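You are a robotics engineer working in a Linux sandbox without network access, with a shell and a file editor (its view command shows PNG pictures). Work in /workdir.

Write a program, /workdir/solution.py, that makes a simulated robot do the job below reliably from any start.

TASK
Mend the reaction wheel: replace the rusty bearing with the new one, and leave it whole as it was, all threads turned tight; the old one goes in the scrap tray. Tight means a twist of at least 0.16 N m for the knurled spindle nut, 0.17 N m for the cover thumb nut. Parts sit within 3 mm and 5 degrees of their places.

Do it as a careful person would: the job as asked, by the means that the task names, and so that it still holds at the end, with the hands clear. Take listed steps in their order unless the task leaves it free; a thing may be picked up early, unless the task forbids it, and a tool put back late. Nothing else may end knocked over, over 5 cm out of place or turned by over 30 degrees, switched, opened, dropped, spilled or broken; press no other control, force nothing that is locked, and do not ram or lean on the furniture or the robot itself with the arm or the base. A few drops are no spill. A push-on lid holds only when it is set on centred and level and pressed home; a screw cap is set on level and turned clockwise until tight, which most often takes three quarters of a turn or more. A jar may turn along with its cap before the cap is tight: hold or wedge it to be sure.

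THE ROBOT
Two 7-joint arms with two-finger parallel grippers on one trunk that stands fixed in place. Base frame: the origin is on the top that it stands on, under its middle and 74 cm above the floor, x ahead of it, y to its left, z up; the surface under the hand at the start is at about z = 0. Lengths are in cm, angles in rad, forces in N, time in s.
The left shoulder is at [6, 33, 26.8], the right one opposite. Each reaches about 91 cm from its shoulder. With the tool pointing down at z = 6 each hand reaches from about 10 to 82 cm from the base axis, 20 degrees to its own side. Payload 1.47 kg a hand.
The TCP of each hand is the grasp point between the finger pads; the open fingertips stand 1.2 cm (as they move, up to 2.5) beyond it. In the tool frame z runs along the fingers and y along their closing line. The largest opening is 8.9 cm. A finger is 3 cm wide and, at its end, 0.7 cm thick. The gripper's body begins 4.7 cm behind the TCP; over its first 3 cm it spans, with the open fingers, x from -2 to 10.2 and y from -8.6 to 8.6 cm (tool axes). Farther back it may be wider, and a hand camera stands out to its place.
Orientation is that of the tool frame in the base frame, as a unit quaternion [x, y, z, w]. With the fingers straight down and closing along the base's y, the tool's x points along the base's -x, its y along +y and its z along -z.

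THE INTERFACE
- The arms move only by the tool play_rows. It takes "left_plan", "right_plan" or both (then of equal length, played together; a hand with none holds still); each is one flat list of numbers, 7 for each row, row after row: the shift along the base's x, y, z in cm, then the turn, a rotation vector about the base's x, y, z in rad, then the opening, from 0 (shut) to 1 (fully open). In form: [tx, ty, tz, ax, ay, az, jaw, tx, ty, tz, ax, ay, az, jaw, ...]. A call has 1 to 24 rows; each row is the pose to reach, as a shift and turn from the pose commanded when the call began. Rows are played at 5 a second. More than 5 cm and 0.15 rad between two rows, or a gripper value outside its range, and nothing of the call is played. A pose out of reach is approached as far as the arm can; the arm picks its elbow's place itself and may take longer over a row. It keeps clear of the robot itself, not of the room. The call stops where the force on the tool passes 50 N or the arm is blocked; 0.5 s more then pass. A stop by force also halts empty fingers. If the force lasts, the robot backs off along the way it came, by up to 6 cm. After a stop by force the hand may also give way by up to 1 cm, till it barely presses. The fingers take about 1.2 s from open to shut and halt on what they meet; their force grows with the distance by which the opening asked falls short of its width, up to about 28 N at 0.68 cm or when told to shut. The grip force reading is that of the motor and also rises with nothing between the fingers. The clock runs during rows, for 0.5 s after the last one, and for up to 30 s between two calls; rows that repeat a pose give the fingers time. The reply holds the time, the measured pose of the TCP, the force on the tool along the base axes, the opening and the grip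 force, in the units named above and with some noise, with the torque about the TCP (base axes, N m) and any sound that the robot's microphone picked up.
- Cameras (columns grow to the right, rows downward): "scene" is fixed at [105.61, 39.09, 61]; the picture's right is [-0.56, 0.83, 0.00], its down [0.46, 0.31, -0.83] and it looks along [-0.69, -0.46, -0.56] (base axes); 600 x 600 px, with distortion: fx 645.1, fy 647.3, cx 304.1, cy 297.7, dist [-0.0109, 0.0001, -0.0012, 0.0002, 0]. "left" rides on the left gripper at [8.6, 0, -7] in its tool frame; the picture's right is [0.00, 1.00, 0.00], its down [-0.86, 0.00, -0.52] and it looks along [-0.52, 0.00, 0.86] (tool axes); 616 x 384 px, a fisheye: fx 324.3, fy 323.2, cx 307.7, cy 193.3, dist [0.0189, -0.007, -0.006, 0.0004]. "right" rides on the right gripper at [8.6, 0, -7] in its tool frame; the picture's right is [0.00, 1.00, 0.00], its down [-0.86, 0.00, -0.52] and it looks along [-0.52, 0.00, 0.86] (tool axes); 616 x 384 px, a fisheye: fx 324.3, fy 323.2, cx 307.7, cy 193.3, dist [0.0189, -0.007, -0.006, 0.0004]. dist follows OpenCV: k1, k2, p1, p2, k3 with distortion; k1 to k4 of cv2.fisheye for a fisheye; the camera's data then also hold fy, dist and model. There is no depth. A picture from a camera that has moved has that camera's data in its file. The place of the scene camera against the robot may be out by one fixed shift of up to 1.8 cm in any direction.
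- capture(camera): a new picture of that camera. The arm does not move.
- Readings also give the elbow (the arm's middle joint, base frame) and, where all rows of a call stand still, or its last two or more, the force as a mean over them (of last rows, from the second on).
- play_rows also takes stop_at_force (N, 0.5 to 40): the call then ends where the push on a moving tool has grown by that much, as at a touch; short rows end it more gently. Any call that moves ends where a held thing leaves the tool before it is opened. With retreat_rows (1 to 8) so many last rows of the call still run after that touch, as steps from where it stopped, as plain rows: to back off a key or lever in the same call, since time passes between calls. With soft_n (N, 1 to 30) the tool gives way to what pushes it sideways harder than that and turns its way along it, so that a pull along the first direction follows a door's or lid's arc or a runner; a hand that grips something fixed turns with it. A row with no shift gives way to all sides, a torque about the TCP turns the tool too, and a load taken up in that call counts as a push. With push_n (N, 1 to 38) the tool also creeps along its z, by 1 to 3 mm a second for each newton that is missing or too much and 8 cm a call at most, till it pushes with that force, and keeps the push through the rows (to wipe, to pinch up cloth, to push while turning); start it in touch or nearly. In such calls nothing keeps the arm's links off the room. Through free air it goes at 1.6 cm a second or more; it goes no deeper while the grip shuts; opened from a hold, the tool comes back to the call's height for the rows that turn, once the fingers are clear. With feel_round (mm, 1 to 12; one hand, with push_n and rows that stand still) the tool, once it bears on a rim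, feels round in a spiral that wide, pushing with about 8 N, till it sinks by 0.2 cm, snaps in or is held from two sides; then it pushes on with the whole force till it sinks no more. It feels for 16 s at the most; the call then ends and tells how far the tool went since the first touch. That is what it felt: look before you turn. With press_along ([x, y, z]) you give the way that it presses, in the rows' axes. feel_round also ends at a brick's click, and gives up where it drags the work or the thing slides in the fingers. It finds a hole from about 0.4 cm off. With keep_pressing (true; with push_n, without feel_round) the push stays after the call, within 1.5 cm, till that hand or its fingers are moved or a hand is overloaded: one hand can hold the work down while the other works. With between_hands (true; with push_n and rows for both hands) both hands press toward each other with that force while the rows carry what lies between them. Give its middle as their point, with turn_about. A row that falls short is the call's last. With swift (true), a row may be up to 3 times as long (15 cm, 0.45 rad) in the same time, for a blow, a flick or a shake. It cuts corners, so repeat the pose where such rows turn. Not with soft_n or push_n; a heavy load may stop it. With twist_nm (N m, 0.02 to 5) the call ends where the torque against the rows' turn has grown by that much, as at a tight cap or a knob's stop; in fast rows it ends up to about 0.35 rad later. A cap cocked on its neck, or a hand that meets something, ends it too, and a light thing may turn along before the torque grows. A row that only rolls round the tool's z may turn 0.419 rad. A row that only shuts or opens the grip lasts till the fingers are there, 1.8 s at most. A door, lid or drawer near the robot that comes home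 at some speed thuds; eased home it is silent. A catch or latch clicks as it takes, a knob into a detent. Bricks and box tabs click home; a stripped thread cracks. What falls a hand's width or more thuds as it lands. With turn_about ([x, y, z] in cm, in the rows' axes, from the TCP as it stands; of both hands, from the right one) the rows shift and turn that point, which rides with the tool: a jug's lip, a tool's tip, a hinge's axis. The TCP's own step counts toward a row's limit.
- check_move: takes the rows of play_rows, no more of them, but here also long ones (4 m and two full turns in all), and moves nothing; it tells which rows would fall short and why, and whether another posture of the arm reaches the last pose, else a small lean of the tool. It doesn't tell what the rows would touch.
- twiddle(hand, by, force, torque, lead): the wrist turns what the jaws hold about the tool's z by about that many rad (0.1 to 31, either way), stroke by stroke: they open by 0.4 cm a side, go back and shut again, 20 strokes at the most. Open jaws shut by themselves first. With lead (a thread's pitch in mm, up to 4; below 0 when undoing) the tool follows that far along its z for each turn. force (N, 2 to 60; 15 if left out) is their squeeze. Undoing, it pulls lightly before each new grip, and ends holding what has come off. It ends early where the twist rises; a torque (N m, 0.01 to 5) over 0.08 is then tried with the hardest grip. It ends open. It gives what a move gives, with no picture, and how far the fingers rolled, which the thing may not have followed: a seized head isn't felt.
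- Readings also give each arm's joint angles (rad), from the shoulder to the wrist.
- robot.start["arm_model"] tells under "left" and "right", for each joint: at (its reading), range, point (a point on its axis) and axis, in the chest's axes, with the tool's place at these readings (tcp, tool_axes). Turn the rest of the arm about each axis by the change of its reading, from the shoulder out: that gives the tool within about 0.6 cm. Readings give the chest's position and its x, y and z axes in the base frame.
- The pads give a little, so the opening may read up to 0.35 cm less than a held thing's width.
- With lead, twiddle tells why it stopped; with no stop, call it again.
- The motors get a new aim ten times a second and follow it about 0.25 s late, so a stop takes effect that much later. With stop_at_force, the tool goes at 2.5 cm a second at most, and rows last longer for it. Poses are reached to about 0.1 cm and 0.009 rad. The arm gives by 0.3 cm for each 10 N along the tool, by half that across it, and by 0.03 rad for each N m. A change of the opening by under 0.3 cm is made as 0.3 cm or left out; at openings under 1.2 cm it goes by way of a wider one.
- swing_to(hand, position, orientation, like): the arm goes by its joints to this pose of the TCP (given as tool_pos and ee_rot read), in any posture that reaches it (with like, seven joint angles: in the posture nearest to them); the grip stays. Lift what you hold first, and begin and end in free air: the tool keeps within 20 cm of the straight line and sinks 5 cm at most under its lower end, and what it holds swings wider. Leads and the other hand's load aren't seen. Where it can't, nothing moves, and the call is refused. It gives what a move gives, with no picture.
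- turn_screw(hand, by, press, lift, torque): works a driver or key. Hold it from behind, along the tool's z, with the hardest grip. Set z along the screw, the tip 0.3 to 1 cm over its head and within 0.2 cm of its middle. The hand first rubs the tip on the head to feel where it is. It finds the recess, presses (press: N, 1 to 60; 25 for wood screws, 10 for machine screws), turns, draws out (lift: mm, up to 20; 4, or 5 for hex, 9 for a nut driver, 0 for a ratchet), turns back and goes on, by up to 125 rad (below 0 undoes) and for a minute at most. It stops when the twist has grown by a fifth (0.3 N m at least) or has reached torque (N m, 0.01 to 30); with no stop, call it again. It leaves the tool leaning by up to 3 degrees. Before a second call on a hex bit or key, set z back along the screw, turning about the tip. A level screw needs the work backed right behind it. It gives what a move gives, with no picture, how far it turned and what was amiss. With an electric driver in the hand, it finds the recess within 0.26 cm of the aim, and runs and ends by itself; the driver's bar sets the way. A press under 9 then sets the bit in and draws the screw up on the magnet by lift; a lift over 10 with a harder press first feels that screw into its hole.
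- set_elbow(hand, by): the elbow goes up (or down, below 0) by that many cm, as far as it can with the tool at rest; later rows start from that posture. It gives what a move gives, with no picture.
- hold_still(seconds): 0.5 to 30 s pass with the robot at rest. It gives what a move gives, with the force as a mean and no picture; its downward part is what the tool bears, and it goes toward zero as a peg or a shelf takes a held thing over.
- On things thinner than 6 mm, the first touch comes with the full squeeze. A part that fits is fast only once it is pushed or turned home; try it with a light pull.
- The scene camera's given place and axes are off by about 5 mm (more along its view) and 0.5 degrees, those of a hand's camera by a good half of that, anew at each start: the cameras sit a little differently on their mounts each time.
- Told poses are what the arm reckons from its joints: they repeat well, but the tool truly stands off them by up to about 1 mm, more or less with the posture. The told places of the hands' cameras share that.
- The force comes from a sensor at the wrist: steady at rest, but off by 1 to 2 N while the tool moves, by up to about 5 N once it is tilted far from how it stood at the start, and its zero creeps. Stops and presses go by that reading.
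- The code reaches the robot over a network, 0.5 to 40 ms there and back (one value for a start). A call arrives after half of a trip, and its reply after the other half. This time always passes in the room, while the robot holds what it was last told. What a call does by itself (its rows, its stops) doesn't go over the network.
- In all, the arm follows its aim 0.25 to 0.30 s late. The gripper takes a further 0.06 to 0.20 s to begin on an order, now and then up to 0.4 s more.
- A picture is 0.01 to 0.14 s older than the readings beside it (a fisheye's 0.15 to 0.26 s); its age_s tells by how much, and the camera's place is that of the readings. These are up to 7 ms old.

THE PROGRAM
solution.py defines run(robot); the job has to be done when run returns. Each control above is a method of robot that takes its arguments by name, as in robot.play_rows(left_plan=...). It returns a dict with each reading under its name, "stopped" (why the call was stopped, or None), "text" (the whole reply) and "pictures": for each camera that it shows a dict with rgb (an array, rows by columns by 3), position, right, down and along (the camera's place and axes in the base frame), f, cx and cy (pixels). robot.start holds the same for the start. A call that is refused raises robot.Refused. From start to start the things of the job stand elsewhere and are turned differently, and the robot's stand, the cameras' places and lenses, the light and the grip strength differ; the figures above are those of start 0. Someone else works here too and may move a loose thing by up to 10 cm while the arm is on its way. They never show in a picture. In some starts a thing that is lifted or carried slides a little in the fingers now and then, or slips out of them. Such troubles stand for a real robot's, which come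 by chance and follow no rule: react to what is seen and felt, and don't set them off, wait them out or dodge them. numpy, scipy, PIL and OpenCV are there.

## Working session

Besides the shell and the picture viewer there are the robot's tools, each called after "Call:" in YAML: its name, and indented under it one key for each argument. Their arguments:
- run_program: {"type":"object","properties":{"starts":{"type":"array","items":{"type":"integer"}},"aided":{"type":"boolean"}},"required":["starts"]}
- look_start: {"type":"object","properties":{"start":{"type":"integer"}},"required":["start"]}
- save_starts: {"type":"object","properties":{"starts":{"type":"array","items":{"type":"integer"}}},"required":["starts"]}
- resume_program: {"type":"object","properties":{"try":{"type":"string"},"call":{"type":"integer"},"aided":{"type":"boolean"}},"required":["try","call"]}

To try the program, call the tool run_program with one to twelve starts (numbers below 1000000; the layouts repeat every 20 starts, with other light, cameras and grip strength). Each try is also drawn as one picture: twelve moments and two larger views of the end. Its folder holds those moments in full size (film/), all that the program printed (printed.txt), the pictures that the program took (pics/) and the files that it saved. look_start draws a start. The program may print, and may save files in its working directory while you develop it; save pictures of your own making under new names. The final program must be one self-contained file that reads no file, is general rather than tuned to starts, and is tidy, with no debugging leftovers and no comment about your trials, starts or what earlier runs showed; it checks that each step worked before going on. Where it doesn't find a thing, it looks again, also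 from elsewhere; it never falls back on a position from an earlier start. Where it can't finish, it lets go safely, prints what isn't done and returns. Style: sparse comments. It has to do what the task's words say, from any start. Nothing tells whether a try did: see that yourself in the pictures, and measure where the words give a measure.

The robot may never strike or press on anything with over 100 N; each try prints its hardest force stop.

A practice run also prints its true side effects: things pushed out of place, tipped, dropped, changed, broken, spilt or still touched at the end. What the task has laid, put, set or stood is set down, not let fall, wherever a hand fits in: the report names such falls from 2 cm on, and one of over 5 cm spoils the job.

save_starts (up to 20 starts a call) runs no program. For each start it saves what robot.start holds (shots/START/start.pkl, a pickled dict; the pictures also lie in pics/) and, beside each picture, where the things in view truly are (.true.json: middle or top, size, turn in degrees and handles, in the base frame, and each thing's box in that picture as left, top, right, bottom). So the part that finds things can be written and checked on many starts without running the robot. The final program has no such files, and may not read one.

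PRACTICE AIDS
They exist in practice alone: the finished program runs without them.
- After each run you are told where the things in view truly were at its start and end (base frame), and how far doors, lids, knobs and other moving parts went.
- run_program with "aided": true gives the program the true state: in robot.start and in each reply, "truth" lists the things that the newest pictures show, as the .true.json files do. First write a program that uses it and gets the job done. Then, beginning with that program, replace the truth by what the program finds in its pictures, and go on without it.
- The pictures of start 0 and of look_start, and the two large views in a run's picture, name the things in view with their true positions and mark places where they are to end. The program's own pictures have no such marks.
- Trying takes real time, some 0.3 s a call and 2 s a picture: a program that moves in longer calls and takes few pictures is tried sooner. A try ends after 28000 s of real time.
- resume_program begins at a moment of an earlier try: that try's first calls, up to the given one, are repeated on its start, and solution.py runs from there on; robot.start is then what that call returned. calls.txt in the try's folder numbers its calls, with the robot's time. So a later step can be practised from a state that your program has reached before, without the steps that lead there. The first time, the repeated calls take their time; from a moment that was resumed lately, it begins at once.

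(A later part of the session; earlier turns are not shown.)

View /workdir/runs/046_start355/film.png

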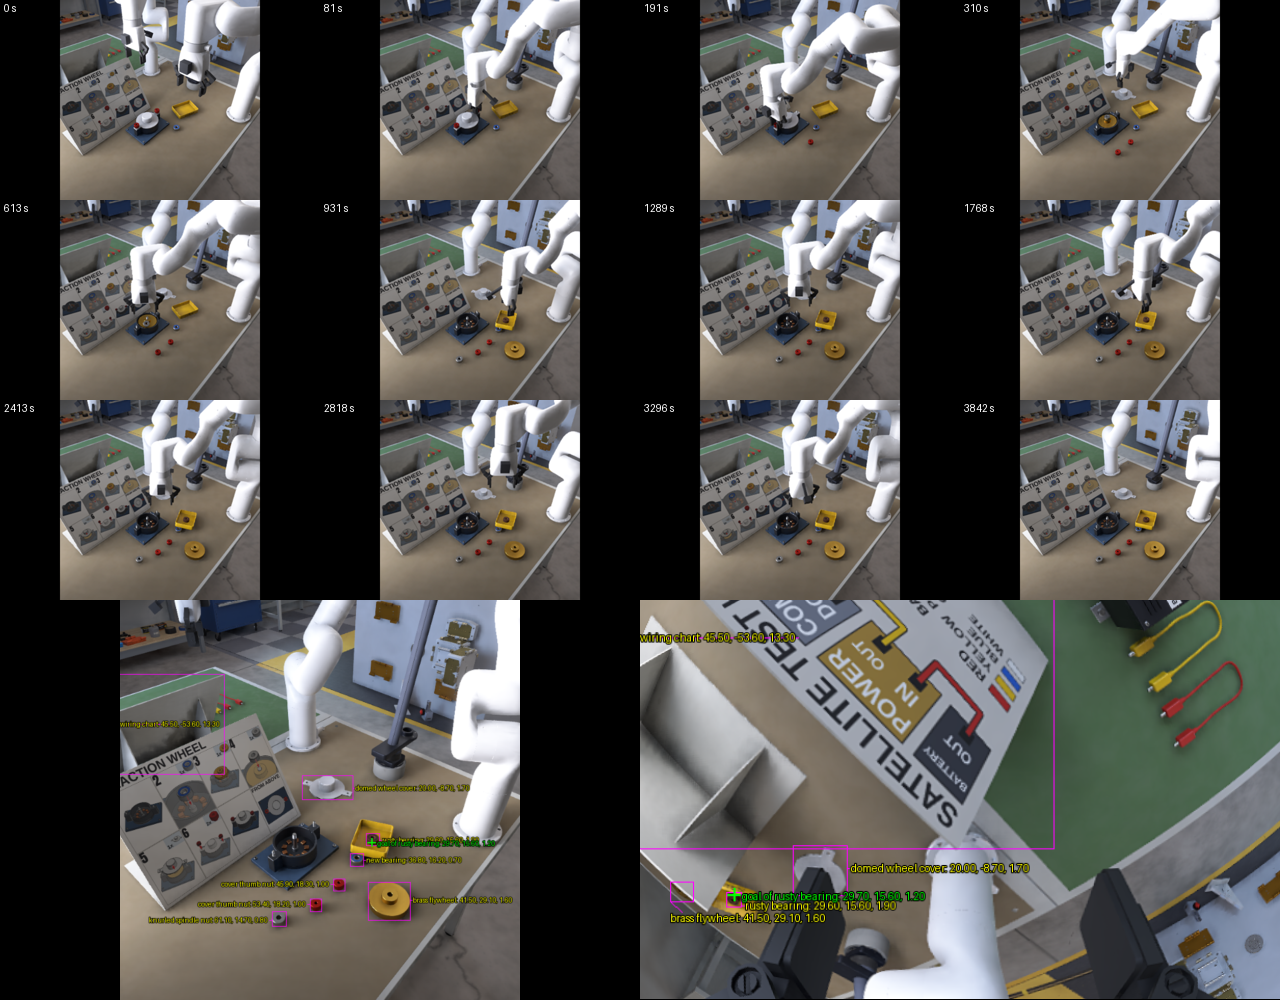

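```bash
cd /workdir; ls; wc -l src/*.py; cat src/g_job.py
```

```text
__pycache__
bench.pkl
bench.py
build.py
cand_035.py
cs.py
dev.py
devwrap.py
drops.py
e1.py
e10.py
e11.py
e12.py
e13.py
e14.py
e15.py
e16.py
e17.py
e18.py
e19.py
e2.py
e20.py
e21.py
e22.py
e23.py
e24.py
e25.py
e26.py
e27.py
e28.py
e29.py
e3.py
e30.py
e31.py
e4.py
e5.py
e6.py
e7.py
e8.py
e9.py
ed.py
ev.py
fl.py
geo.py
good_029.py
good_035.py
lg.sh
mkbench.py
mont.py
off.py
pics
probe.py
runs
sh.py
shots
solution.py
src
src_bak1
src_bak2
src_bak3
src_bak4
src_bak5
start0
survey2.py
survey_test.py
sw.py
t1.py
t10.py
t11.py
t12.py
t13.py
t14.py
t15.py
t16.py
t17.py
t18.py
t19.py
t2.py
t20.py
t21.py
t22.py
t23.py
t24.py
t25.py
t26.py
t27.py
t3.py
t30.py
t31.py
t32.py
t33.py
t34.py
t35.py
t36.py
t4.py
t40.py
t41.py
t42.py
t5.py
t6.py
t7.py
t8.py
t9.py
tab.py
v
vd.py
x_bar.py
x_drop.py
x_flip.py
x_lean.py
x_loop.py
x_meet.py
x_par.py
x_reach.py
x_res.py
x_tw.py
    77 src/a_head.py
   174 src/b_sight.py
   204 src/c_survey.py
   359 src/d_parts.py
   364 src/e_arm.py
   144 src/f_room.py
   912 src/g_job.py
  2234 total
HOVER = 7.0
ROLL_LIMIT = 2.3
PATIENCE = 12
TIGHT_TWISTS = (0.25, 0.25, 0.25, 0.22, 0.22, 0.19)


class Job:
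    def __init__(self, robot):
        self.robot = robot
        self.arms = [Arm(robot, "left"), Arm(robot, "right")]
        self.arm = self.main = self.arms[0]
        self.thumb_nuts = [ThumbNut(), ThumbNut()]
        self.cover, self.spindle_nut, self.flywheel = Cover(), SpindleNut(), Flywheel()
        self.old, self.new = OldBearing(), NewBearing()
        self.stack = [*self.thumb_nuts, self.cover, self.spindle_nut, self.flywheel, self.old]
        self.room = Room([*self.stack, self.new])
        self.table = self.table_room = None
        self.taken_spots, self.failed_grips, self.lost = [], [], set()
        self.something_fell = False

    # Moving about

    def look(self):
        shot = self.arm.look()
        shot.screen = self.room.leaflet
        return shot

    def travel(self, goal, without=()):
        self.arm.tend_elbow(goal)
        rows = self.room.route(self.arm, goal, without)
        if rows is None:
            raise OutOfReach(f"no clear way for the {self.arm.name} arm to {goal.place.round()}")
        self.arm.play(rows + [goal])

    def use(self, arm):
        """Makes this the working arm and takes the other one out of its way."""
        if arm is not self.arm:
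            self.travel(self.parked(self.arm))
            self.arm = arm

    @staticmethod
    def parked(arm):
        return arm.polar(30, 0.7 * arm.side, 38)

    def straighten(self):
        """Lets the hand hang straight, with the wrist bent the usual way."""
        arm = self.arm
        if abs(arm.pose.lean) > 0.25:
            with contextlib.suppress(OutOfReach):
                self.travel(Pose(arm.pose.place, arm.pose.heading))
        if arm.bend < 0:
            arm.reset_posture()

    def reachable(self, pose):
        """Asks the robot whether the arm can come down to the pose."""
        arm = self.arm
        high = arm.polar(np.clip(gap(pose.place, arm.shoulder), 28, 50), arm.azimuth(pose.place), 30)
        rows = arm.pose.raised(3).toward(high, 12, 0.6, arm.shoulder) if gap(arm.pose.place, pose.place) > 25 else []
        before = rows[-1] if rows else arm.pose
        return arm.can_follow(rows + before.toward(pose.raised(HOVER), 12, 0.6, arm.shoulder) + [pose])

    def best_pose(self, options, width, without=(), least=0.3):
        """The pose of the cheapest (cost, arm, pose) option that has room and is in reach. Changes to its arm."""
        ranked = []
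        for arm, group in itertools.groupby(options, key=lambda option: option[1]):
            group = [(cost + arm.strain(pose), pose) for cost, _, pose in group
                     if abs(arm.roll_for(pose)) < ROLL_LIMIT and all(map(arm.in_range, (pose, pose.raised(HOVER))))]
            if group:
                rooms = np.min([self.room.clearances(arm, [pose.raised(z) for _, pose in group], width, without)
                                for z in (0, 3, HOVER)], axis=0)
                ranked += [(cost - min(room, 2.5), arm, pose)
                           for (cost, pose), room in zip(group, rooms) if room > least]
        failed = {arm: [] for arm in self.arms}
        for _, arm, pose in sorted(ranked, key=lambda option: option[0]):
            nearby = [other for other in failed[arm] if gap(other.place, pose.place) < 4]
            if len(failed[arm]) < 30 and len(nearby) < 8 and not any(map(pose.resembles, nearby)):
                self.use(arm)
                if self.reachable(pose):
                    return pose
                failed[arm].append(pose)
        raise OutOfReach("no way to get the hand there")

    def views_over(self, point, z, rolls, reach=52):
        """Pictures from above a point with the hand rolled several ways, or from as near to that as there is room."""
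        arm, shots = self.arm, []
        above = arm.polar(np.clip(gap(point, arm.shoulder), 22, reach), arm.azimuth(point), z)
        shifts = [0 * UP] + [size * ray(angle) for size in (4, 9) for angle in np.arange(6) * PI / 3]
        changes = sorted(itertools.product(shifts, (0, 0.35, -0.35, 0.7, -0.7)),
                         key=lambda change: 0.12 * norm(change[0]) + abs(change[1]))
        for roll in sorted(rolls, reverse=arm.roll > 0):
            poses = [Pose(above.place + shift, above.heading + roll + more)
                     for shift, more in changes if abs(roll + more) < 2.4]
            rooms = self.room.clearances(arm, poses, arm.opening)
            for pose in [p for p, room in zip(poses, rooms) if room > 1.0 and arm.in_range(p)][:3]:
                try:
                    self.travel(pose)
                except OutOfReach:
                    continue
                except Bumped:
                    return shots
                shots.append(self.look())
                break
        return shots

    # Getting to know the bench

    def sweep(self, radius, azimuth):
        """Both hands look round from high up."""
        shots = []
        play_together(self.robot, {a: a.pose.toward(a.pose.at_height(36)) for a in self.arms})
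        senses = {a: math.copysign(1, a.roll) for a in self.arms}
        for i, roll in enumerate((2.3, 0.77, -0.77, -2.3)):
            goals = {a: a.polar(radius, azimuth * a.side, 36, roll * senses[a]) for a in self.arms}
            play_together(self.robot, {a: a.pose.toward(goal, 4, 0.4 if i else 0.13, a.shoulder) + [goal]
                                       for a, goal in goals.items()})
            shots += [a.look() for a in self.arms]
        return shots

    def survey(self):
        room, shots = self.room, []
        for radius, azimuth in ((28, -0.3), (46, -0.2), (32, 0.9)):
            shots += self.sweep(radius, azimuth)
            found = spot_wheel(shots)
            if found:
                break
        else:
            raise Trouble("the wheel was not found")
        self.place_wheel(*found)
        backs = [room.wheel_yaw + s * PI / 2 + d for s in EITHER for d in np.arange(-0.56, 0.57, 0.08)]
        room.leaflet = Leaflet.spot(shots, room.wheel, backs)
        self.note_loose_things(shots)

        self.arm = self.main = max(self.arms, key=self.merit)
        idle = next(a for a in self.arms if a is not self.main)
        idle.play(idle.pose.toward(self.parked(idle), pivot=idle.shoulder))
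        high = self.views_over(room.wheel, 34, (-2.2, -0.75, 0.75, 2.2), 48)
        for shot in shots + high:
            shot.screen = None
        room.leaflet = (Leaflet.spot(shots + high, room.wheel, backs)
                        or Leaflet.spot(shots + high, room.wheel, np.arange(0, 2 * PI, 0.08)))
        self.calibrate(high)
        self.note_loose_things(shots + high)
        self.map_table(shots + high)
        if room.tray is None:
            self.find_tray()
        if self.new.place is None:
            self.search(self.new)

    def place_wheel(self, centre, yaw):
        self.room.wheel, self.room.wheel_yaw = at(centre, 0), yaw
        for part in self.room.parts:
            part.seat = at(centre, part.seat_z)
        for nut, side in zip(self.thumb_nuts, EITHER):
            nut.seat = nut.seat + side * STUD_SPAN * ray(yaw)
        for part in self.stack:
            part.place, part.axes, part.seated = part.seat, about_z(yaw), True

    def note_loose_things(self, shots):
        room = self.room
        for shot in shots:
            shot.screen = room.leaflet
        room.tray, room.tray_yaw = spot_tray(shots, room.wheel, 55) or (None, 0.0)
        rings = [at(xy, 0) for xy, score in spot_blue_rings(shots, room.wheel, 55) if score > 0.3]
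        self.new.place = next((p for p in rings if room.wheel_blocks()[0].distance(p) > 1.0), None)

    def map_table(self, shots):
        """For each point of the table, how far bare top reaches round it."""
        self.table = Patch(self.room.wheel, 50, 0.5)
        room = ndimage.distance_transform_edt(np.pad(bare_table(shots, self.table, self.room.wheel), 1))[1:-1, 1:-1]
        room *= self.table.step
        regions, _ = ndimage.label(room > 2.5)
        beside_wheel = np.unique(regions[(self.table.away(self.room.wheel) < 17) & (regions > 0)])
        self.table_room = room * np.isin(regions, beside_wheel)

    def free_rolls(self, arm, place, width, swivel=0.0):
        """The widest run of headings at which the hand has room at this place on the wheel."""
        headings = arm.azimuth(place) - swivel + np.linspace(-2.5, 2.5, 51)
        poses = [Pose(place + z * UP, heading) for z in (0, 4) for heading in headings]
        if not (arm.in_range(poses[0]) and arm.in_range(poses[0].raised(HOVER))):
            return headings[25], headings[25]
        strict, lax = (self.room.clearances(arm, poses, width, without).reshape(2, -1).min(0)
                       for without in (["wheel"], ["wheel", STAND_BAR]))
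        run = headings[25:26]
        for margin in (0.7, 0.0, -0.6, -1.2):
            runs, count = ndimage.label((lax > 0.7) & (strict > margin))
            run = headings[runs == np.bincount(runs)[1:].argmax() + 1] if count else run
            if np.ptp(run) > 1.0:
                break
        return run[0], run[-1]

    def merit(self, arm):
        """How well an arm is placed for the job."""
        sites = [nut.seat + nut.grip * UP for nut in (*self.thumb_nuts, self.spindle_nut)]
        strokes = [np.ptp(self.free_rolls(arm, site, 4.0)) for site in sites]
        radii = [gap(site, arm.shoulder) for site in sites]
        errands = [arm.in_range(Pose(at(p, 3), 0)) for p in (self.room.tray, self.new.place) if p is not None]
        return (3 * min(min(strokes), 2.5) + 0.3 * sum(strokes) + 0.7 * sum(errands)
                - 0.15 * max(0, 27 - min(radii)) - 0.1 * max(0, max(radii) - 50))

    def calibrate(self, high):
        """Fits the wheel's pose and the camera's mount together, from all sides and two distances."""
        room, arm = self.room, self.arm
        fit = high and Fit(high, WHEEL, room.wheel, about_z(room.wheel_yaw), [1, 1, 0.5, 0, 0, 0.1], (8, 6, 4, 3, 2))
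        if fit and fit.support > 0.25:
            self.place_wheel(fit.place, fit.yaw)
        shots = list(high)
        for heights in ((12.5, 16, 12.5, 16), (15, 13, 19, 13), (20, 14, 14, 20)):
            for roll, z in zip(sorted((-2.2, -0.75, 0.75, 2.2), reverse=arm.roll > 0), heights):
                shots += self.views_over(room.wheel, z, [roll], 66)
            if len(shots) < len(high) + 3:
                continue
            fit = Fit(shots, WHEEL, room.wheel, about_z(room.wheel_yaw),
                      [1, 1, 0.01, 0, 0, 0.1] + [0.3] * 3 + [0.005] * 3, (12, 9, 6, 4, 3, 2, 1.5))
            if fit.support > 0.35:
                arm.mount[:], arm.calibrated = fit.mount, True
                self.place_wheel(fit.place, fit.yaw)
                return
        raise Trouble("the wheel could not be measured")

    # Finding loose things

    def on_bench(self, point):
        return gap(point, self.room.wheel) < 36 or self.table_room[self.table.away(point) < 5].any()

    def open_to(self, part):
        """A test of whether the middle of the part can be at a point."""
        unsure = [p for p in self.room.parts if p is part or p in self.lost or part.large and not p.seated]
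        solids = self.room.obstacles([*unsure, STAND_BAR])
        return lambda point: gap(point, part.seat) < 0.5 or self.on_bench(point) and all(
            solid.distance(point) > (-0.7 if part.large else 0.2) for solid in solids)

    def sight(self, part, shots, near, span, bases=(0.0,)):
        """Looks for the part standing upright at one of some heights, and notes where it is."""
        lift = 0.05 if self.arm.calibrated and len(bases) == 1 else 0.3
        fit = find_standing(shots, part, near, span, bases, self.open_to(part), lift)
        if fit:
            part.place, part.axes, part.seated = fit.place, fit.axes, part.on_axis(fit, self.room.wheel_yaw)
            self.lost.discard(part)
        return fit

    def sight_fallen(self, part, shots, near, span):
        """Looks for the part lying anyhow, and notes where it is."""
        fit = find_fallen(shots, part, near, span, self.open_to(part)) if len(shots) > 1 else None
        if fit:
            part.rest_at(fit)
            if part.reversible and part.axes[:, 2] @ (UP + 0.3 * ray(self.arm.azimuth(part.place))) < 0:
                part.place, part.axes = part.flipped(part.place, part.axes)
            part.seated = False
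            self.lost.discard(part)
        return fit

    def sight_on_axis(self, part, shots):
        fit = self.sight(part, shots, part.seat, 0.4, np.arange(part.seat_z, part.entry_z, 0.3))
        return fit and part.seated

    def leads(self, part, shots, near, span):
        """Points where the part seems to be, the likeliest first."""
        for hunt in self.sight_fallen, self.sight:
            if hunt(part, shots, near, span):
                yield part.centre
        if span < 30 and len(shots) > 1:
            yield from list(filter(self.open_to(part), blobs(shots, part, near, span)))[:2]

    def search(self, part):
        """Looks for a part from ever more places, and has a closer look at whatever seems to be it."""
        room, dismissed = self.room, []
        near = room.wheel if part.place is None else part.place
        self.open_hand(Arm.OPEN)
        stations = [(self.arm, *station) for station in ((near, 18, 16), (near, 28, 28), (room.wheel, 30, 45))]
        stations += [(arm, arm.polar(42, arm.side * azimuth, 0).place, 30, 38)
                     for arm in sorted(self.arms, key=lambda a: a is not self.arm) for azimuth in (-0.6, 0.1, 0.9)]
        for arm, point, z, span in [station for station in stations if self.on_bench(station[1])]:
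            self.forget(part)
            self.use(arm)
            shots = self.views_over(point, z, (-1.9, 0, 1.9), 64 if z < 20 else 54)
            if not shots:
< truncated lines 402-735 >
...For each hand, poses from hanging straight to where both stand level and tip to tip across a part."""
        def cost(spot):
            x, y, z, swing = spot
            return z + 0.2 * abs(x - 40) + 0.2 * abs(y) + 5 * abs(swing) + max(18 - gap(spot, self.room.wheel), 0)

        spots = itertools.product((34, 40, 46), (0, -7, 7, -14, 14), (20, 26, 32, 38), (0, 0.3, -0.3))
        for *point, swing in sorted(spots, key=cost):
            ways = {}
            for arm in self.arms:
                aside, _, ahead = (arm.load or Load(part)).centre
                end = Pose(point, swing - arm.side * PI / 2, PI / 2).shifted(-aside, -ahead)
                behind = end.shifted(ahead=-16).place
                ways[arm] = [Pose(behind, end.heading, lean) for lean in np.linspace(0, PI / 2, 4)]
                ways[arm] += [end.shifted(ahead=-3), end]
            if all(all(map(arm.in_range, way)) and self.room.clearances(arm, way, 6.0).min() > 4
                   for arm, way in ways.items()):
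                return ways
        raise OutOfReach(f"no room to turn the {part.name} over")

    def pass_over(self, part):
        """The hand that holds a part by its underside gives it to the other, which takes it by its top."""
        giver, taker = sorted(self.arms, key=lambda arm: arm is not self.arm)
        ways = self.meeting_ways(part)
        for pose in ways[giver]:
            self.travel(pose)
        self.arm = taker
        self.open_hand(part.width + 2.4)
        for pose in ways[taker][:-1]:
            self.travel(pose)
        if taker.play(taker.pose.toward(ways[taker][-1], 0.4), stop_at_force=6):
            taker.go(taker.pose.shifted(ahead=-0.2))
        taker.play([taker.pose] * 2, [0, 0])
        self.check_grip(part, part.width)
        giver.load, taker.load = None, Load(part)
        giver.set_opening(giver.width + 0.5)
        self.draw_apart()

    def draw_apart(self):
        """Both hands back off from their meeting and hang straight again; an empty one is parked."""
        for arm in sorted(self.arms, key=lambda arm: bool(arm.load)):
            self.arm = arm
            if arm.pose.lean > 1.2:
                arm.play([arm.pose.shifted(ahead=-by) for by in (0.7, 2, 5, 8, 11, 14, 14)])
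            self.straighten()
            if not arm.load:
                with contextlib.suppress(OutOfReach):
                    self.travel(self.parked(arm))

    # Threads

    def over_thread(self, nut, z):
        """Goes over a nut's thread. Returns the headings between which the hand can roll there."""
        arm, site, width = self.arm, at(nut.seat, z), nut.width + 1.0
        low, high = self.free_rolls(arm, site, width)
        options = [(abs(h - (low + high) / 2), arm, Pose(site, h)) for h in np.linspace(low, high, 9)]
        middle = self.best_pose(options, width, ["wheel", STAND_BAR])
        self.travel(middle.raised(4.0), [nut])
        arm.tend_elbow(middle)
        low, high = self.free_rolls(arm, site, width, arm.roll - arm.roll_for(middle))
        ends = []
        for end, spare in ((low, -0.25), (high, 0.25)):
            followed = (h for h in np.linspace(end, middle.heading, 9)[:-1]
                        if arm.can_follow([middle] + middle.toward(middle.rolled_to(h + spare), swing=0.3)))
            ends.append(next(followed, middle.heading))
        if ends[1] - ends[0] < 0.6:
            raise Trouble(f"no room to turn the {nut.name}")
        return ends

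    def stroke(self, nut, heading, step=0.4):
        """Rows that roll the hand to a heading and follow the thread's pitch."""
        pose = self.arm.pose
        end = Pose(pose.place + nut.pitch * (heading - pose.heading) / (2 * PI) * UP, heading)
        return pose.toward(end, swing=step)

    def roll_back(self, nut, heading):
        """Opens the fingers and rolls back on the thread's axis. Returns the force reading of the free hand."""
        arm = self.arm
        pose = Pose(at(nut.seat, nut.place[2] + nut.grip), arm.pose.heading)
        rows = [pose, pose] + pose.toward(pose.rolled_to(heading), swing=0.4)
        arm.play(rows + rows[-1:] * 2, [arm.opening] + [nut.width + 0.9] * (len(rows) + 1))
        return arm.force

    def held_down(self, rows, free_force):
        """Plays the rows with shut fingers, then pulls a little: is the nut still on its thread?"""
        pulled = rows[-1].raised(0.3)
        self.arm.play(rows + [pulled] * 4, [0] * (len(rows) + 4))
        return self.arm.force[2] - free_force[2] < -1.7

    def unscrew(self, nut):
        arm = self.arm
        self.open_hand(nut.width + 1.2)
        low, high = self.over_thread(nut, nut.place[2] + nut.grip)
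        arm.play([arm.pose] + arm.pose.toward(arm.pose.rolled_to(low), swing=0.4))
        self.come_down(Pose(nut.place + nut.grip * UP, low), nut, nut.width)
        free_force = arm.pause()
        for _ in range(math.ceil(80 / (high - low))):
            rows = [arm.pose] + self.stroke(nut, high)
            held = self.held_down(rows, free_force)
            self.check_grip(nut, nut.width)
            nut.place = at(nut.seat, min(rows[-1].place[2] - nut.grip, nut.start_z))
            if not held and not arm.feel_to(arm.pose.place[2] + 0.8, 5, 0.2):
                nut.place = at(nut.seat, arm.place[2] - nut.grip)
                arm.load = Load(nut).note(arm, nut.place, nut.axes)
                return self.lift(nut)
            free_force = self.roll_back(nut, low)
        raise Trouble(f"the {nut.name} does not come off")

    def feel_for_hole(self, force):
        arm = self.arm
        arm.play([arm.pose] * 2, push_n=force, feel_round=4)

    def underside(self):
        return (self.arm.place + self.arm.axes @ self.arm.load.offset)[2]

    def start_thread(self, nut):
        """Sets the held nut on its thread and turns it until it has caught. Returns the stroke's headings."""
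        arm, load = self.arm, self.arm.load
        low, high = self.over_thread(nut, nut.entry_z + load.offset[2] - 1.0)
        arm.play(arm.pose.toward(arm.pose.rolled_to(high), swing=0.13) + [arm.pose.rolled_to(high)] * 2)
        self.confirm_load()
        for attempt in range(2):
            arm.settle(load.pose_for(at(nut.seat, nut.entry_z + 0.4), high))
            arm.feel_to(nut.start_z + load.offset[2] - 0.4, 3, 0.13)
            if attempt or self.underside() > nut.start_z + 0.3:
                self.feel_for_hole(6)
            if self.underside() < nut.start_z + 0.3:
                pose = Pose(arm.pose.place, arm.pose.heading)
                arm.play([pose] + pose.toward(pose.rolled_to(low), swing=0.3), push_n=4, twist_nm=0.12)
                depth = self.underside()
                arm.go(arm.pose.raised(0.15))
                if arm.feel_to(arm.pose.place[2] + 0.8, 5, 0.12) and self.underside() < depth + 0.35:
                    nut.place, nut.seated, arm.load = at(nut.seat, min(depth, nut.start_z)), True, None
                    return low, high
            arm.go(arm.pose.at_height(nut.entry_z + load.offset[2] + 0.6), 0.7)
            arm.play(arm.pose.toward(Pose(arm.pose.place, high), swing=0.13))
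        self.put_aside(nut)
        raise Trouble(f"the {nut.name} does not catch its thread")

    def screw_on(self, nut):
        arm = self.arm
        if arm.load:
            low, high = self.start_thread(nut)
        else:
            self.open_hand(nut.width + 1.2)
            low, high = self.over_thread(nut, nut.place[2] + nut.grip)
            self.come_down(Pose(at(nut.seat, nut.place[2] + nut.grip), arm.pose.heading), nut, nut.width)
        down = nut.place[2] < nut.seat_z + 0.05
        for _ in range(math.ceil(80 / (high - low))):
            if down and self.tighten(nut, low, high):
                nut.place = nut.seat
                return self.let_go(1.2)
            self.roll_back(nut, high)
            arm.play([arm.pose] * 2, [0, 0])
            self.check_grip(nut, nut.width)
            down = arm.play(self.stroke(nut, low), twist_nm=0.1)
            nut.place = at(nut.seat, max(nut.place[2] - nut.pitch * (high - arm.pose.heading) / (2 * PI), nut.seat_z))
        raise Trouble(f"the {nut.name} does not get tight")

    def tighten(self, nut, low, high):
        """Turns with the hardest grip until the nut stands still under more twist than is asked for."""
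        for i, twist in enumerate(TIGHT_TWISTS):
            start = min((low + high) / 2 + 0.35, high) - 0.17 * (i % 3)
            self.roll_back(nut, start)
            if self.arm.twist(min(0.7, start - low), twist, nut.pitch):
                return True
        return False

    # Putting the wheel together

    def confirm_load(self):
        """Before an insertion: a part that sits badly in the fingers is laid down to be taken afresh."""
        load = self.arm.load
        load.part.unseen = 0 if self.check_load() else load.part.unseen + 1
        if load.part.unseen == 1 or load.askew:
            self.put_aside(load.part)
            raise Trouble(f"the {load.part.name} shifted in the fingers")

    def slide_on(self, part):
        arm, load = self.arm, self.arm.load
        azimuth, above = arm.azimuth(part.seat), at(part.seat, part.entry_z + 2.0)
        headings = azimuth + np.arange(-2.1, 2.2, 0.3)
        if part.keyed:
            headings = headings_along(ray(load.heading_for(self.room.wheel_yaw)), azimuth)
        pose = self.best_pose([(0, arm, load.pose_for(part.seat, h)) for h in headings], part.width + 1.2, ["wheel"])
        self.travel(load.pose_for(above, pose.heading))
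        self.confirm_load()
        heading = pose.heading + part.keyed * wrap(load.heading_for(self.room.wheel_yaw) - pose.heading, PI)
        for attempt in range(2):
            arm.go(load.pose_for(at(part.seat, part.entry_z + 1.2), heading))
            arm.settle(load.pose_for(at(part.seat, part.entry_z + 0.4), heading))
            for _ in range(4):
                arm.feel_to(arm.pose.place[2] - self.underside() + part.seat_z - 0.5, 4, 0.2)
                if self.underside() < part.seat_z + 0.3:
                    part.place, part.axes, part.seated = part.seat, about_z(self.room.wheel_yaw), True
                    return self.let_go(1.2)
                self.feel_for_hole(7)
            part.place = at(part.seat, self.underside())
            self.lift(part)
            self.confirm_load()
        self.put_aside(part)
        raise Trouble(f"the {part.name} does not go down")

    def check_seat(self, part):
        """Measures the part's height on its axis."""
        above = part.seat_z + part.grip + HOVER + 2
        for again in (False, True):
            shots = self.views_over(part.seat, above, (-1.2, 1.2), 66) if again else [self.look()]
            fits = [Fit(shots, part.shape, part.seat + z * UP, part.axes, [0.06, 0.06, 0.2, 0, 0, 0], (3, 2, 1.5))
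                    for z in np.arange(0, part.entry_z - part.seat_z + 0.3, 0.3) if shots]
            fit = with_ears(shots, part, max((f for f in fits if f.support > 0.35), default=None,
                                             key=lambda f: f.support - 0.03 * f.place[2]))
            if fit and abs(fit.place[2] - part.seat_z) < 0.25 and part.on_axis(fit, self.room.wheel_yaw):
                return
        if fit:
            part.place, part.axes = at(part.seat, fit.place[2]), fit.axes
            self.put_aside(part)
        else:
            self.lost.add(part)
        raise Trouble(f"the {part.name} does not sit right")

    def put_on(self, part):
        if part in self.lost and not self.arm.load:
            self.search(part)
        if not part.seated:
            self.hold_well(part, self.main)
        self.use(self.main)
        if part.pitch:
            self.screw_on(part)
        elif self.arm.load:
            self.slide_on(part)
        self.check_seat(part)

    # The whole job

    def back_off(self):
        """After trouble: gets the hand into free air, leaving a part that is stuck where it is."""
        if any(arm.pose.lean > 1.2 for arm in self.arms):
            self.draw_apart()
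        arm = self.arm
        with contextlib.suppress(OutOfReach):
            arm.play([arm.pose])
        if not arm.load and arm.opening == 0:
            self.open_hand(min(arm.width + 1.0, Arm.OPEN))
        for unwind in (0, 0.6, 0.6):
            with contextlib.suppress(OutOfReach):
                if unwind:
                    arm.go(arm.pose.rolled_to(arm.pose.heading - math.copysign(unwind, arm.roll)))
                if arm.pose.place[2] < 12.5 and arm.feel_to(13, 14, 0.4) and arm.load:
                    self.lost.add(arm.load.part)
                    arm.load.part.place, arm.load = at(arm.place, 0), None
                    self.open_hand(min(arm.width + 1.0, Arm.OPEN))
                    arm.feel_to(13, 14, 0.4)
                return self.straighten()

    def persist(self, step, part):
        """Does a step, and after trouble takes it up again from wherever the part then is."""
        troubles = []
        while len(troubles) + 3 * troubles.count(Hopeless) < PATIENCE:
            try:
                if troubles:
                    self.back_off()
                if troubles[-2:] == [OutOfReach] * 2:
                    self.arm.reset_posture()
                return step(part)
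            except (Trouble, self.robot.Refused) as trouble:
                print(trouble)
                troubles.append(type(trouble))
                self.something_fell |= isinstance(trouble, Slipped)
                if isinstance(trouble, (Slipped, OutOfReach)) and not (self.arm.load or part.seated):
                    self.lost.add(part)
        raise Trouble(f"giving up on the {part.name}")

    def steps(self):
        off = [(f"take off the {p.name}", self.put_aside, p) for p in self.stack[:-1]]
        on = [(f"fit the {p.name}", self.put_on, p) for p in [self.new, *self.stack[-2::-1]]]
        again = [("check that the first thumb nut is still tight", self.put_on, self.thumb_nuts[1])]
        return off + [("lay the rusty bearing in the tray", self.scrap, self.old)] + on + again

    def withdraw(self):
        """Sets down what is held and takes the hand clear."""
        arm = self.arm
        for action in (self.back_off, lambda: arm.load and self.put_aside(arm.load.part),
                       lambda: arm.load and (arm.feel_to(2.4, 5, 0.4), self.let_go(1.2)),
                       lambda: self.travel(self.parked(arm))):
            try:
                action()
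            except (Trouble, self.robot.Refused) as trouble:
                print(trouble)


def run(robot):
    job = Job(robot)
    steps = job.steps()
    try:
        job.survey()
        while steps:
            job.persist(*steps[0][1:])
            steps.pop(0)
    except Exception as trouble:
        print(f"Stopped: {trouble}. Not done: {'; '.join(name for name, _, _ in steps)}.")
    job.withdraw()
    if not steps:
        print("The wheel is mended and the rusty bearing lies in the tray.")
```

```bash
cd /workdir; sed -n 255,610p src/g_job.py
```

```text
    def leads(self, part, shots, near, span):
        """Points where the part seems to be, the likeliest first."""
        for hunt in self.sight_fallen, self.sight:
            if hunt(part, shots, near, span):
                yield part.centre
        if span < 30 and len(shots) > 1:
            yield from list(filter(self.open_to(part), blobs(shots, part, near, span)))[:2]

    def search(self, part):
        """Looks for a part from ever more places, and has a closer look at whatever seems to be it."""
        room, dismissed = self.room, []
        near = room.wheel if part.place is None else part.place
        self.open_hand(Arm.OPEN)
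        stations = [(self.arm, *station) for station in ((near, 18, 16), (near, 28, 28), (room.wheel, 30, 45))]
        stations += [(arm, arm.polar(42, arm.side * azimuth, 0).place, 30, 38)
                     for arm in sorted(self.arms, key=lambda a: a is not self.arm) for azimuth in (-0.6, 0.1, 0.9)]
        for arm, point, z, span in [station for station in stations if self.on_bench(station[1])]:
            self.forget(part)
            self.use(arm)
            shots = self.views_over(point, z, (-1.9, 0, 1.9), 64 if z < 20 else 54)
            if not shots:
                continue
            if room.tray is not None:
                room.tray, room.tray_yaw = spot_tray(shots, room.tray, 11) or (room.tray, room.tray_yaw)
            if gap(point, part.seat) < span and self.sight_on_axis(part, shots):
                return
            for lead in self.leads(part, shots, point, span):
                if sum(gap(lead, other) < 2 for other in dismissed) < 2 and self.look_closely(part, lead):
                    return
                dismissed.append(lead)
        self.forget(part)
        part.place = near
        raise Hopeless(f"the {part.name} was not found")

    def forget(self, part):
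        self.lost.add(part)
        part.place, part.axes, part.seated = None, np.eye(3), False

    def look_closely(self, part, centre):
        shots = self.views_over(centre, centre[2] + (12 if part.large else 9), (-1.7, 0, 1.7), 66)
        if shots and (gap(centre, part.seat) < 1 and self.sight_on_axis(part, shots)
                      or self.sight_fallen(part, shots, centre, 2 + 0.3 * part.radius)
                      or self.sight(part, shots, centre, 3)):
            return True
        self.forget(part)
        return False

    def find_tray(self):
        room = self.room
        near = room.wheel if room.tray is None else room.tray
        for point, z, span in ((near, 26, 25), (room.wheel, 33, 55), (self.arm.polar(30, 0, 0).place, 33, 50)):
            shots = self.views_over(point, z, (-1.9, 0, 1.9))
            found = shots and spot_tray(shots, point, span)
            if found:
                room.tray, room.tray_yaw = found
                return
        raise Trouble("the scrap tray was not found")

    # Picking up and laying down

    def open_hand(self, opening):
        if abs(self.arm.opening - opening) > 0.05:
            self.arm.set_opening(opening)

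    def grip_pose(self, part, arms, grips, width, opening):
        options = [(cost + 12 * (arm is not self.main) + 5 * sum(map(pose.resembles, self.failed_grips)), arm, pose)
                   for arm in arms for cost, pose in grips(part, arm.azimuth(part.centre))
                   if pose.lowest_tip(width) > 0]
        return self.best_pose(options, opening, [part, "wheel"] if part.seated else [part], 0.05)

    def plan_grip(self, part, arms):
        """The pose at which to take a part, its width between the fingers, and their opening on the way down."""
        for grips, width, play in kinds_of_grip(part):
            with contextlib.suppress(OutOfReach):
                return self.grip_pose(part, arms, grips, width, width + play), width, width + play
        if len(arms) > 1 and not (part.large or part.seated):
            self.drag_clear(part)
        raise OutOfReach(f"the {part.name} lay so that the hand could not take it")

    def drag_clear(self, part):
        """Pinches a small part anyhow and slides it a little way, to where there is more room or better reach."""
        width = math.hypot(part.width, part.height)
        pose = self.grip_pose(part, self.arms, rough_grips, part.width, width + 0.6)
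        arm = self.arm

        def merit(shift):
            goal = pose.place + shift
            rooms = self.room.clearances(arm, [pose.moved(k * shift) for k in (0.15, 0.4, 0.7, 1)], width, [part])
            return (np.minimum(rooms, 3).sum() + 10 * min(*rooms, 0) - max(abs(gap(goal, arm.shoulder) - 43), 15)
                    + min(self.table_room.flat[self.table.away(goal).argmin()], 4) - 0.6 * norm(shift)
                    - 5 * sum(gap(goal, other.place) < 4 for other in self.failed_grips))

        shift = max((size * ray(angle) for size in (5, 9) for angle in np.arange(24) * PI / 12), key=merit)
        self.failed_grips.append(pose)
        self.travel(pose.raised(HOVER))
        self.open_hand(width + 0.6)
        self.come_down(pose, part, width)
        self.lost.add(part)
        arm.play([arm.pose] * 2, [0, 0])
        arm.play(arm.pose.toward(arm.pose.moved(shift), 0.5), stop_at_force=10)
        part.place = part.place + shift
        self.let_go(1.0)

    def pick_up(self, part, arms):
        for _ in range(4):
            pose, width, opening = self.plan_grip(part, arms)
            self.travel(pose.raised(HOVER))
            if not part.standing:
                break
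            self.open_hand(max(opening, 7.0))
            believed, ears = at(part.place, 0), bearing_of(part.axes[:, 0])
            shots = [self.look()]
            if not (self.sight(part, shots, believed, 1.5) or self.sight(part, shots, believed, 13)):
                self.search(part)
                continue
            part.place = at(part.place, 0)
            swing = wrap(bearing_of(part.axes[:, 0]) - ears, PI) * part.keyed
            if gap(part.place, believed) < 1.2 and abs(swing) < 0.15:
                pose = Pose(part.place + about_z(swing) @ (pose.place - believed), pose.heading + swing, pose.lean)
                break
        else:
            raise Trouble(f"the {part.name} does not stay where it is seen")
        self.open_hand(opening)
        self.come_down(pose, part, width)
        self.close_on(part, width)
        self.lift(part)

    def come_down(self, pose, part, width):
        """Brings the open fingers down round a part. Where they stop a little short, they centre it and go on."""
        arm, z = self.arm, pose.place[2]
        arm.settle(pose.raised(2.8 if part.tilt < 0.1 else 3.8), 0.06)
        if not arm.feel_to(z, 7, 0.45):
            return
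        if arm.pose.place[2] < z + 0.6 and not part.seated:
            arm.play([arm.pose] * 2, [0, width + 0.3])
            arm.feel_to(z, 5)
            return
        arm.feel_to(arm.pose.place[2] + 3, 20, 0.5)
        if not part.seated:
            self.lost.add(part)
            self.failed_grips.append(pose)
        raise Trouble(f"the fingers met something at the {part.name}")

    def check_grip(self, part, width):
        if abs(self.arm.width - width) > 0.35:
            self.open_hand(max(self.arm.width, width) + 0.6)
            self.lost.add(part)
            raise Trouble(f"the fingers missed the {part.name}")

    def close_on(self, part, width):
        arm, free_force = self.arm, self.arm.force
        arm.play([arm.pose] * 2, [0, 0])
        self.check_grip(part, width)
        arm.load = Load(part, width).note(arm, part.place, part.axes)
        if part.seated and norm((arm.force - free_force)[:2]) > 3:
            self.give_way()

    def lift(self, part):
        """Draws the held part straight up, off its pin if it sits on one."""
        arm = self.arm
        on_wheel = self.room.over_plate(part.centre)
        top = arm.pose.place[2] + on_wheel * max(part.entry_z + 0.6 - part.centre[2] + part.height / 2, 0.0)
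        for _ in range(5):
            if arm.pose.place[2] > top - 0.05 or not arm.feel_to(top, 14, 0.4):
                break
            self.give_way()
        else:
            raise Trouble(f"the {part.name} sticks")
        part.seated = False
        arm.go(arm.pose.raised(1.2 if on_wheel else 3.4), 1.7)

    def give_way(self):
        """Moves sideways with whatever pushes on the held part."""
        arm = self.arm
        shift = np.clip(0.015 * at(arm.pause(), 0), -0.15, 0.15)
        arm.go(arm.pose.moved(shift))

    def check_load(self):
        """Measures how the held part has slid or turned in the fingers. Returns whether it was seen."""
        arm, load, part = self.arm, self.arm.load, self.arm.load.part
        shots = [self.look()]
        place, axes = arm.place + arm.axes @ load.offset, arm.axes @ load.axes
        if part.pitch and self.something_fell:
            on_head = fit_held(shots, part, part.body, *part.flipped(place, axes))
            if shows_underside(shots, part, on_head):
                load.note(arm, on_head.place, on_head.axes)
                return True
        fit = with_ears(shots, part, fit_held(shots, part, part.shape, place, axes), 0.4)
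        if fit is None or fit.support < 0.35:
            return False
        offset = (fit.place - arm.place) @ arm.axes
        if norm(fit.axes[:, 2] - axes[:, 2]) > 0.035:
            load.note(arm, fit.place, fit.axes)
        else:
            twist = wrap(fit.yaw - bearing_of(axes[:, 0]))
            load.offset = np.where(np.abs(offset - load.offset) > (0.2, np.inf, 0.2), offset, load.offset)
            load.axes = load.axes @ about_z(twist)
        return True

    def free_spots(self, part, arms):
        """Places on bare table for a part: roomy, near the wheel, and with nothing to be carried over on the way."""
        room, points = self.room, self.table.points(0.0)
        space = np.min([o.distance(points) for o in room.obstacles([part])]
                       + [self.table.away(spot) - 4 for spot in [room.tray, *self.taken_spots]], axis=0)
        space = np.minimum(space, self.table_room) - part.radius
        score = np.minimum(space, 5.5) - 0.15 * self.table.away(room.wheel) - 50 * (space < 1.5)
        for arm in arms:
            radius = self.table.away(arm.shoulder)
            score -= 30 * np.maximum(0.3 - (points[..., 0] - arm.shoulder[0]) / (radius + 1), 0)
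            score -= 0.5 * np.maximum(np.abs(radius - 43) - 15, 0) + 50 * (np.abs(radius - 44) > 24)
        for tall in ROBOT_BLOCKS + [room.leaflet] * bool(room.leaflet):
            score -= 0.4 * np.maximum(13 - tall.distance(points + 10 * UP), 0)
        ways = points - room.wheel
        for other in [p for p in room.parts if p is not part and p.place is not None and not p.seated]:
            share = np.clip(ways @ (other.place - room.wheel) / ((ways ** 2).sum(-1) + 1), 0, 1)
            passing = np.linalg.norm(room.wheel + ways * share[..., None] - at(other.place, 0), axis=-1)
            score -= 3 * (passing < part.radius + other.radius + 1)
        return [at(xy, 0) for xy, _ in self.table.peaks(score, 5, 8, -20)]

    def put_aside(self, part, arms=None):
        """Lays a part on a free bit of table that the given arms can reach."""
        self.hold(part)
        arm, load = self.arm, self.arm.load
        lean, z = load.resting()
        options = []
        for rank, spot in enumerate(self.free_spots(part, arms or {arm, self.main})):
            for roll in np.arange(-1.8, 1.9, 0.3):
                pose = load.pose_for(at(spot, z), arm.azimuth(spot) + roll, lean)
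                top_inward = max(-(pose.axes @ load.axes[:, 2]) @ ray(arm.azimuth(spot)), 0)
                options.append((0.7 * (rank + arm.stretch(pose)) + 6 * top_inward, arm, pose))
        pose = self.best_pose(options, load.width + 2.2)
        spot = pose.place + pose.axes @ load.offset
        self.travel(pose.raised(3.6))
        if abs(load.lean) < 0.75 and arm.calibrated:
            self.check_load()
            lean, z = load.resting()
        self.lay_down(load.pose_for(at(spot, z), pose.heading, lean), at(spot, z), 1.6)
        self.check_laid(part)

    def check_laid(self, part):
        self.straighten()
        was_on_head = part.on_head
        if part.tilt < 0.3 and self.sight(part, [self.look()], part.place, 2.0):
            part.place = at(part.place, 0)
        elif not self.look_closely(part, part.centre):
            self.search(part)
        elif was_on_head and part.tilt < 0.3 and not part.reversible:
            part.place, part.axes = part.flipped(part.place, part.axes)

    def lay_down(self, pose, spot, spread):
        arm, part = self.arm, self.arm.load.part
        arm.go(pose.at_height(arm.pose.place[2]))
        early = arm.feel_to(pose.place[2] + 0.7, 5, 0.45)
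        if early and arm.pose.place[2] > pose.place[2] + 1.1:
            arm.go(pose.raised(5.0), 2)
            self.taken_spots.append(spot)
            raise Trouble(f"something lies where the {part.name} was to go")
        if not arm.feel_to(pose.place[2] - 1.2, 3.5, 0.17):
            arm.go(pose.raised(5.0), 2)
            self.taken_spots.append(spot)
            raise Trouble(f"nothing bears the {part.name} there")
        part.place, part.axes = spot, pose.axes @ arm.load.axes
        self.let_go(spread)

    def let_go(self, spread):
        arm = self.arm
        arm.load = None
        arm.set_opening(min(arm.width + spread, Arm.OPEN))
        arm.play([arm.pose.raised(z) for z in (0.6, 2, 4, HOVER - 1, HOVER, HOVER, HOVER)])

    def hold(self, part, arms=None):
        """Gets the part into a hand, from wherever it is."""
        if not self.arm.load:
            if part in self.lost:
                self.search(part)
            if part.seated and part.pitch:
                self.use(self.main)
                self.unscrew(part)
            else:
                self.pick_up(part, arms or self.arms)
        if part.large and abs(self.arm.load.lean) > 2:
            self.pass_over(part)

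    def hold_well(self, part, arm):
        """Gets the part squarely into this hand, laying it down and taking it afresh as often as that needs."""
        for attempt in range(7):
            try:
                self.hold(part, [arm])
            except OutOfReach:
                self.hold(part)
            if self.arm is arm and not arm.load.askew:
                return
            if attempt > 1:
                self.taken_spots.append(part.centre)
            self.put_aside(part, {self.arm, arm})
        raise Trouble(f"the {part.name} cannot be taken upright")

    def scrap(self, part):
        """Lays the part in the tray, with whichever hand reaches that."""
        room = self.room
        if not self.arm.load:
            self.tray_pose(self.arms, Load(part))
        try:
            self.hold_well(part, self.arm)
        except OutOfReach:
            if self.arm.load or part in self.lost or not room.in_tray(part.centre):
                raise
            return
        arm, load = self.arm, self.arm.load
        for _ in range(4):
            try:
                pose = self.tray_pose([arm], load)
            except OutOfReach:
                self.put_aside(part, self.arms)
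                raise
            self.travel(pose.raised(HOVER + 3 * arm.in_range(pose.raised(HOVER + 3))))
            believed, believed_yaw = room.tray, room.tray_yaw
            found = spot_tray([self.look()], believed, 14)
            if not found:
                self.find_tray()
                continue
            room.tray, room.tray_yaw = found
            if gap(room.tray, believed) < 1.5 and abs(wrap(room.tray_yaw - believed_yaw, PI)) < 0.2:
                break
        else:
            raise Trouble("the tray does not stay where it is seen")
        pose = self.tray_pose([arm], load)
        self.travel(pose.raised(4.0))
        self.lay_down(pose, at(pose.place + pose.axes @ load.offset, TRAY_FLOOR), 0.9)
        self.check_tray(part, [self.look()])

    def tray_pose(self, arms, load):
        options, rolls, leans = [], np.arange(-2.1, 2.2, 0.3), (0, 0.2, 0.35, 0.5, -0.2, -0.35)
        for arm, x, y, roll, lean in itertools.product(arms, (0, -2.5, 2.5), (0, -1, 1), rolls, leans):
            z = TRAY_FLOOR + load.part.radius * abs(math.sin(lean))
            spot = self.room.tray + about_z(self.room.tray_yaw) @ (x, y, z)
            cost = 0.3 * abs(x) + abs(y) + 8 * abs(lean) + 12 * (arm is not self.main)
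            options.append((cost, arm, load.pose_for(spot, arm.azimuth(spot) + roll, load.lean + lean)))
        return self.best_pose(options, load.part.width + 0.9, least=0.15)

    def check_tray(self, part, shots):
        room = self.room
        for again in (False, True):
            shots = self.views_over(room.tray, 17, (-1.2, 1.2), 64) if again else shots
            if shots:
                room.tray, room.tray_yaw = spot_tray(shots, room.tray, 14) or (room.tray, room.tray_yaw)
                if self.sight(part, shots, room.tray, 6, [TRAY_FLOOR]) and room.in_tray(part.place):
                    return
        self.lost.add(part)
        raise Trouble(f"the {part.name} is not in the tray")

    # Turning a large part over

    def meeting_ways(self, part):
        """For each hand, poses from hanging straight to where both stand level and tip to tip across a part."""
```

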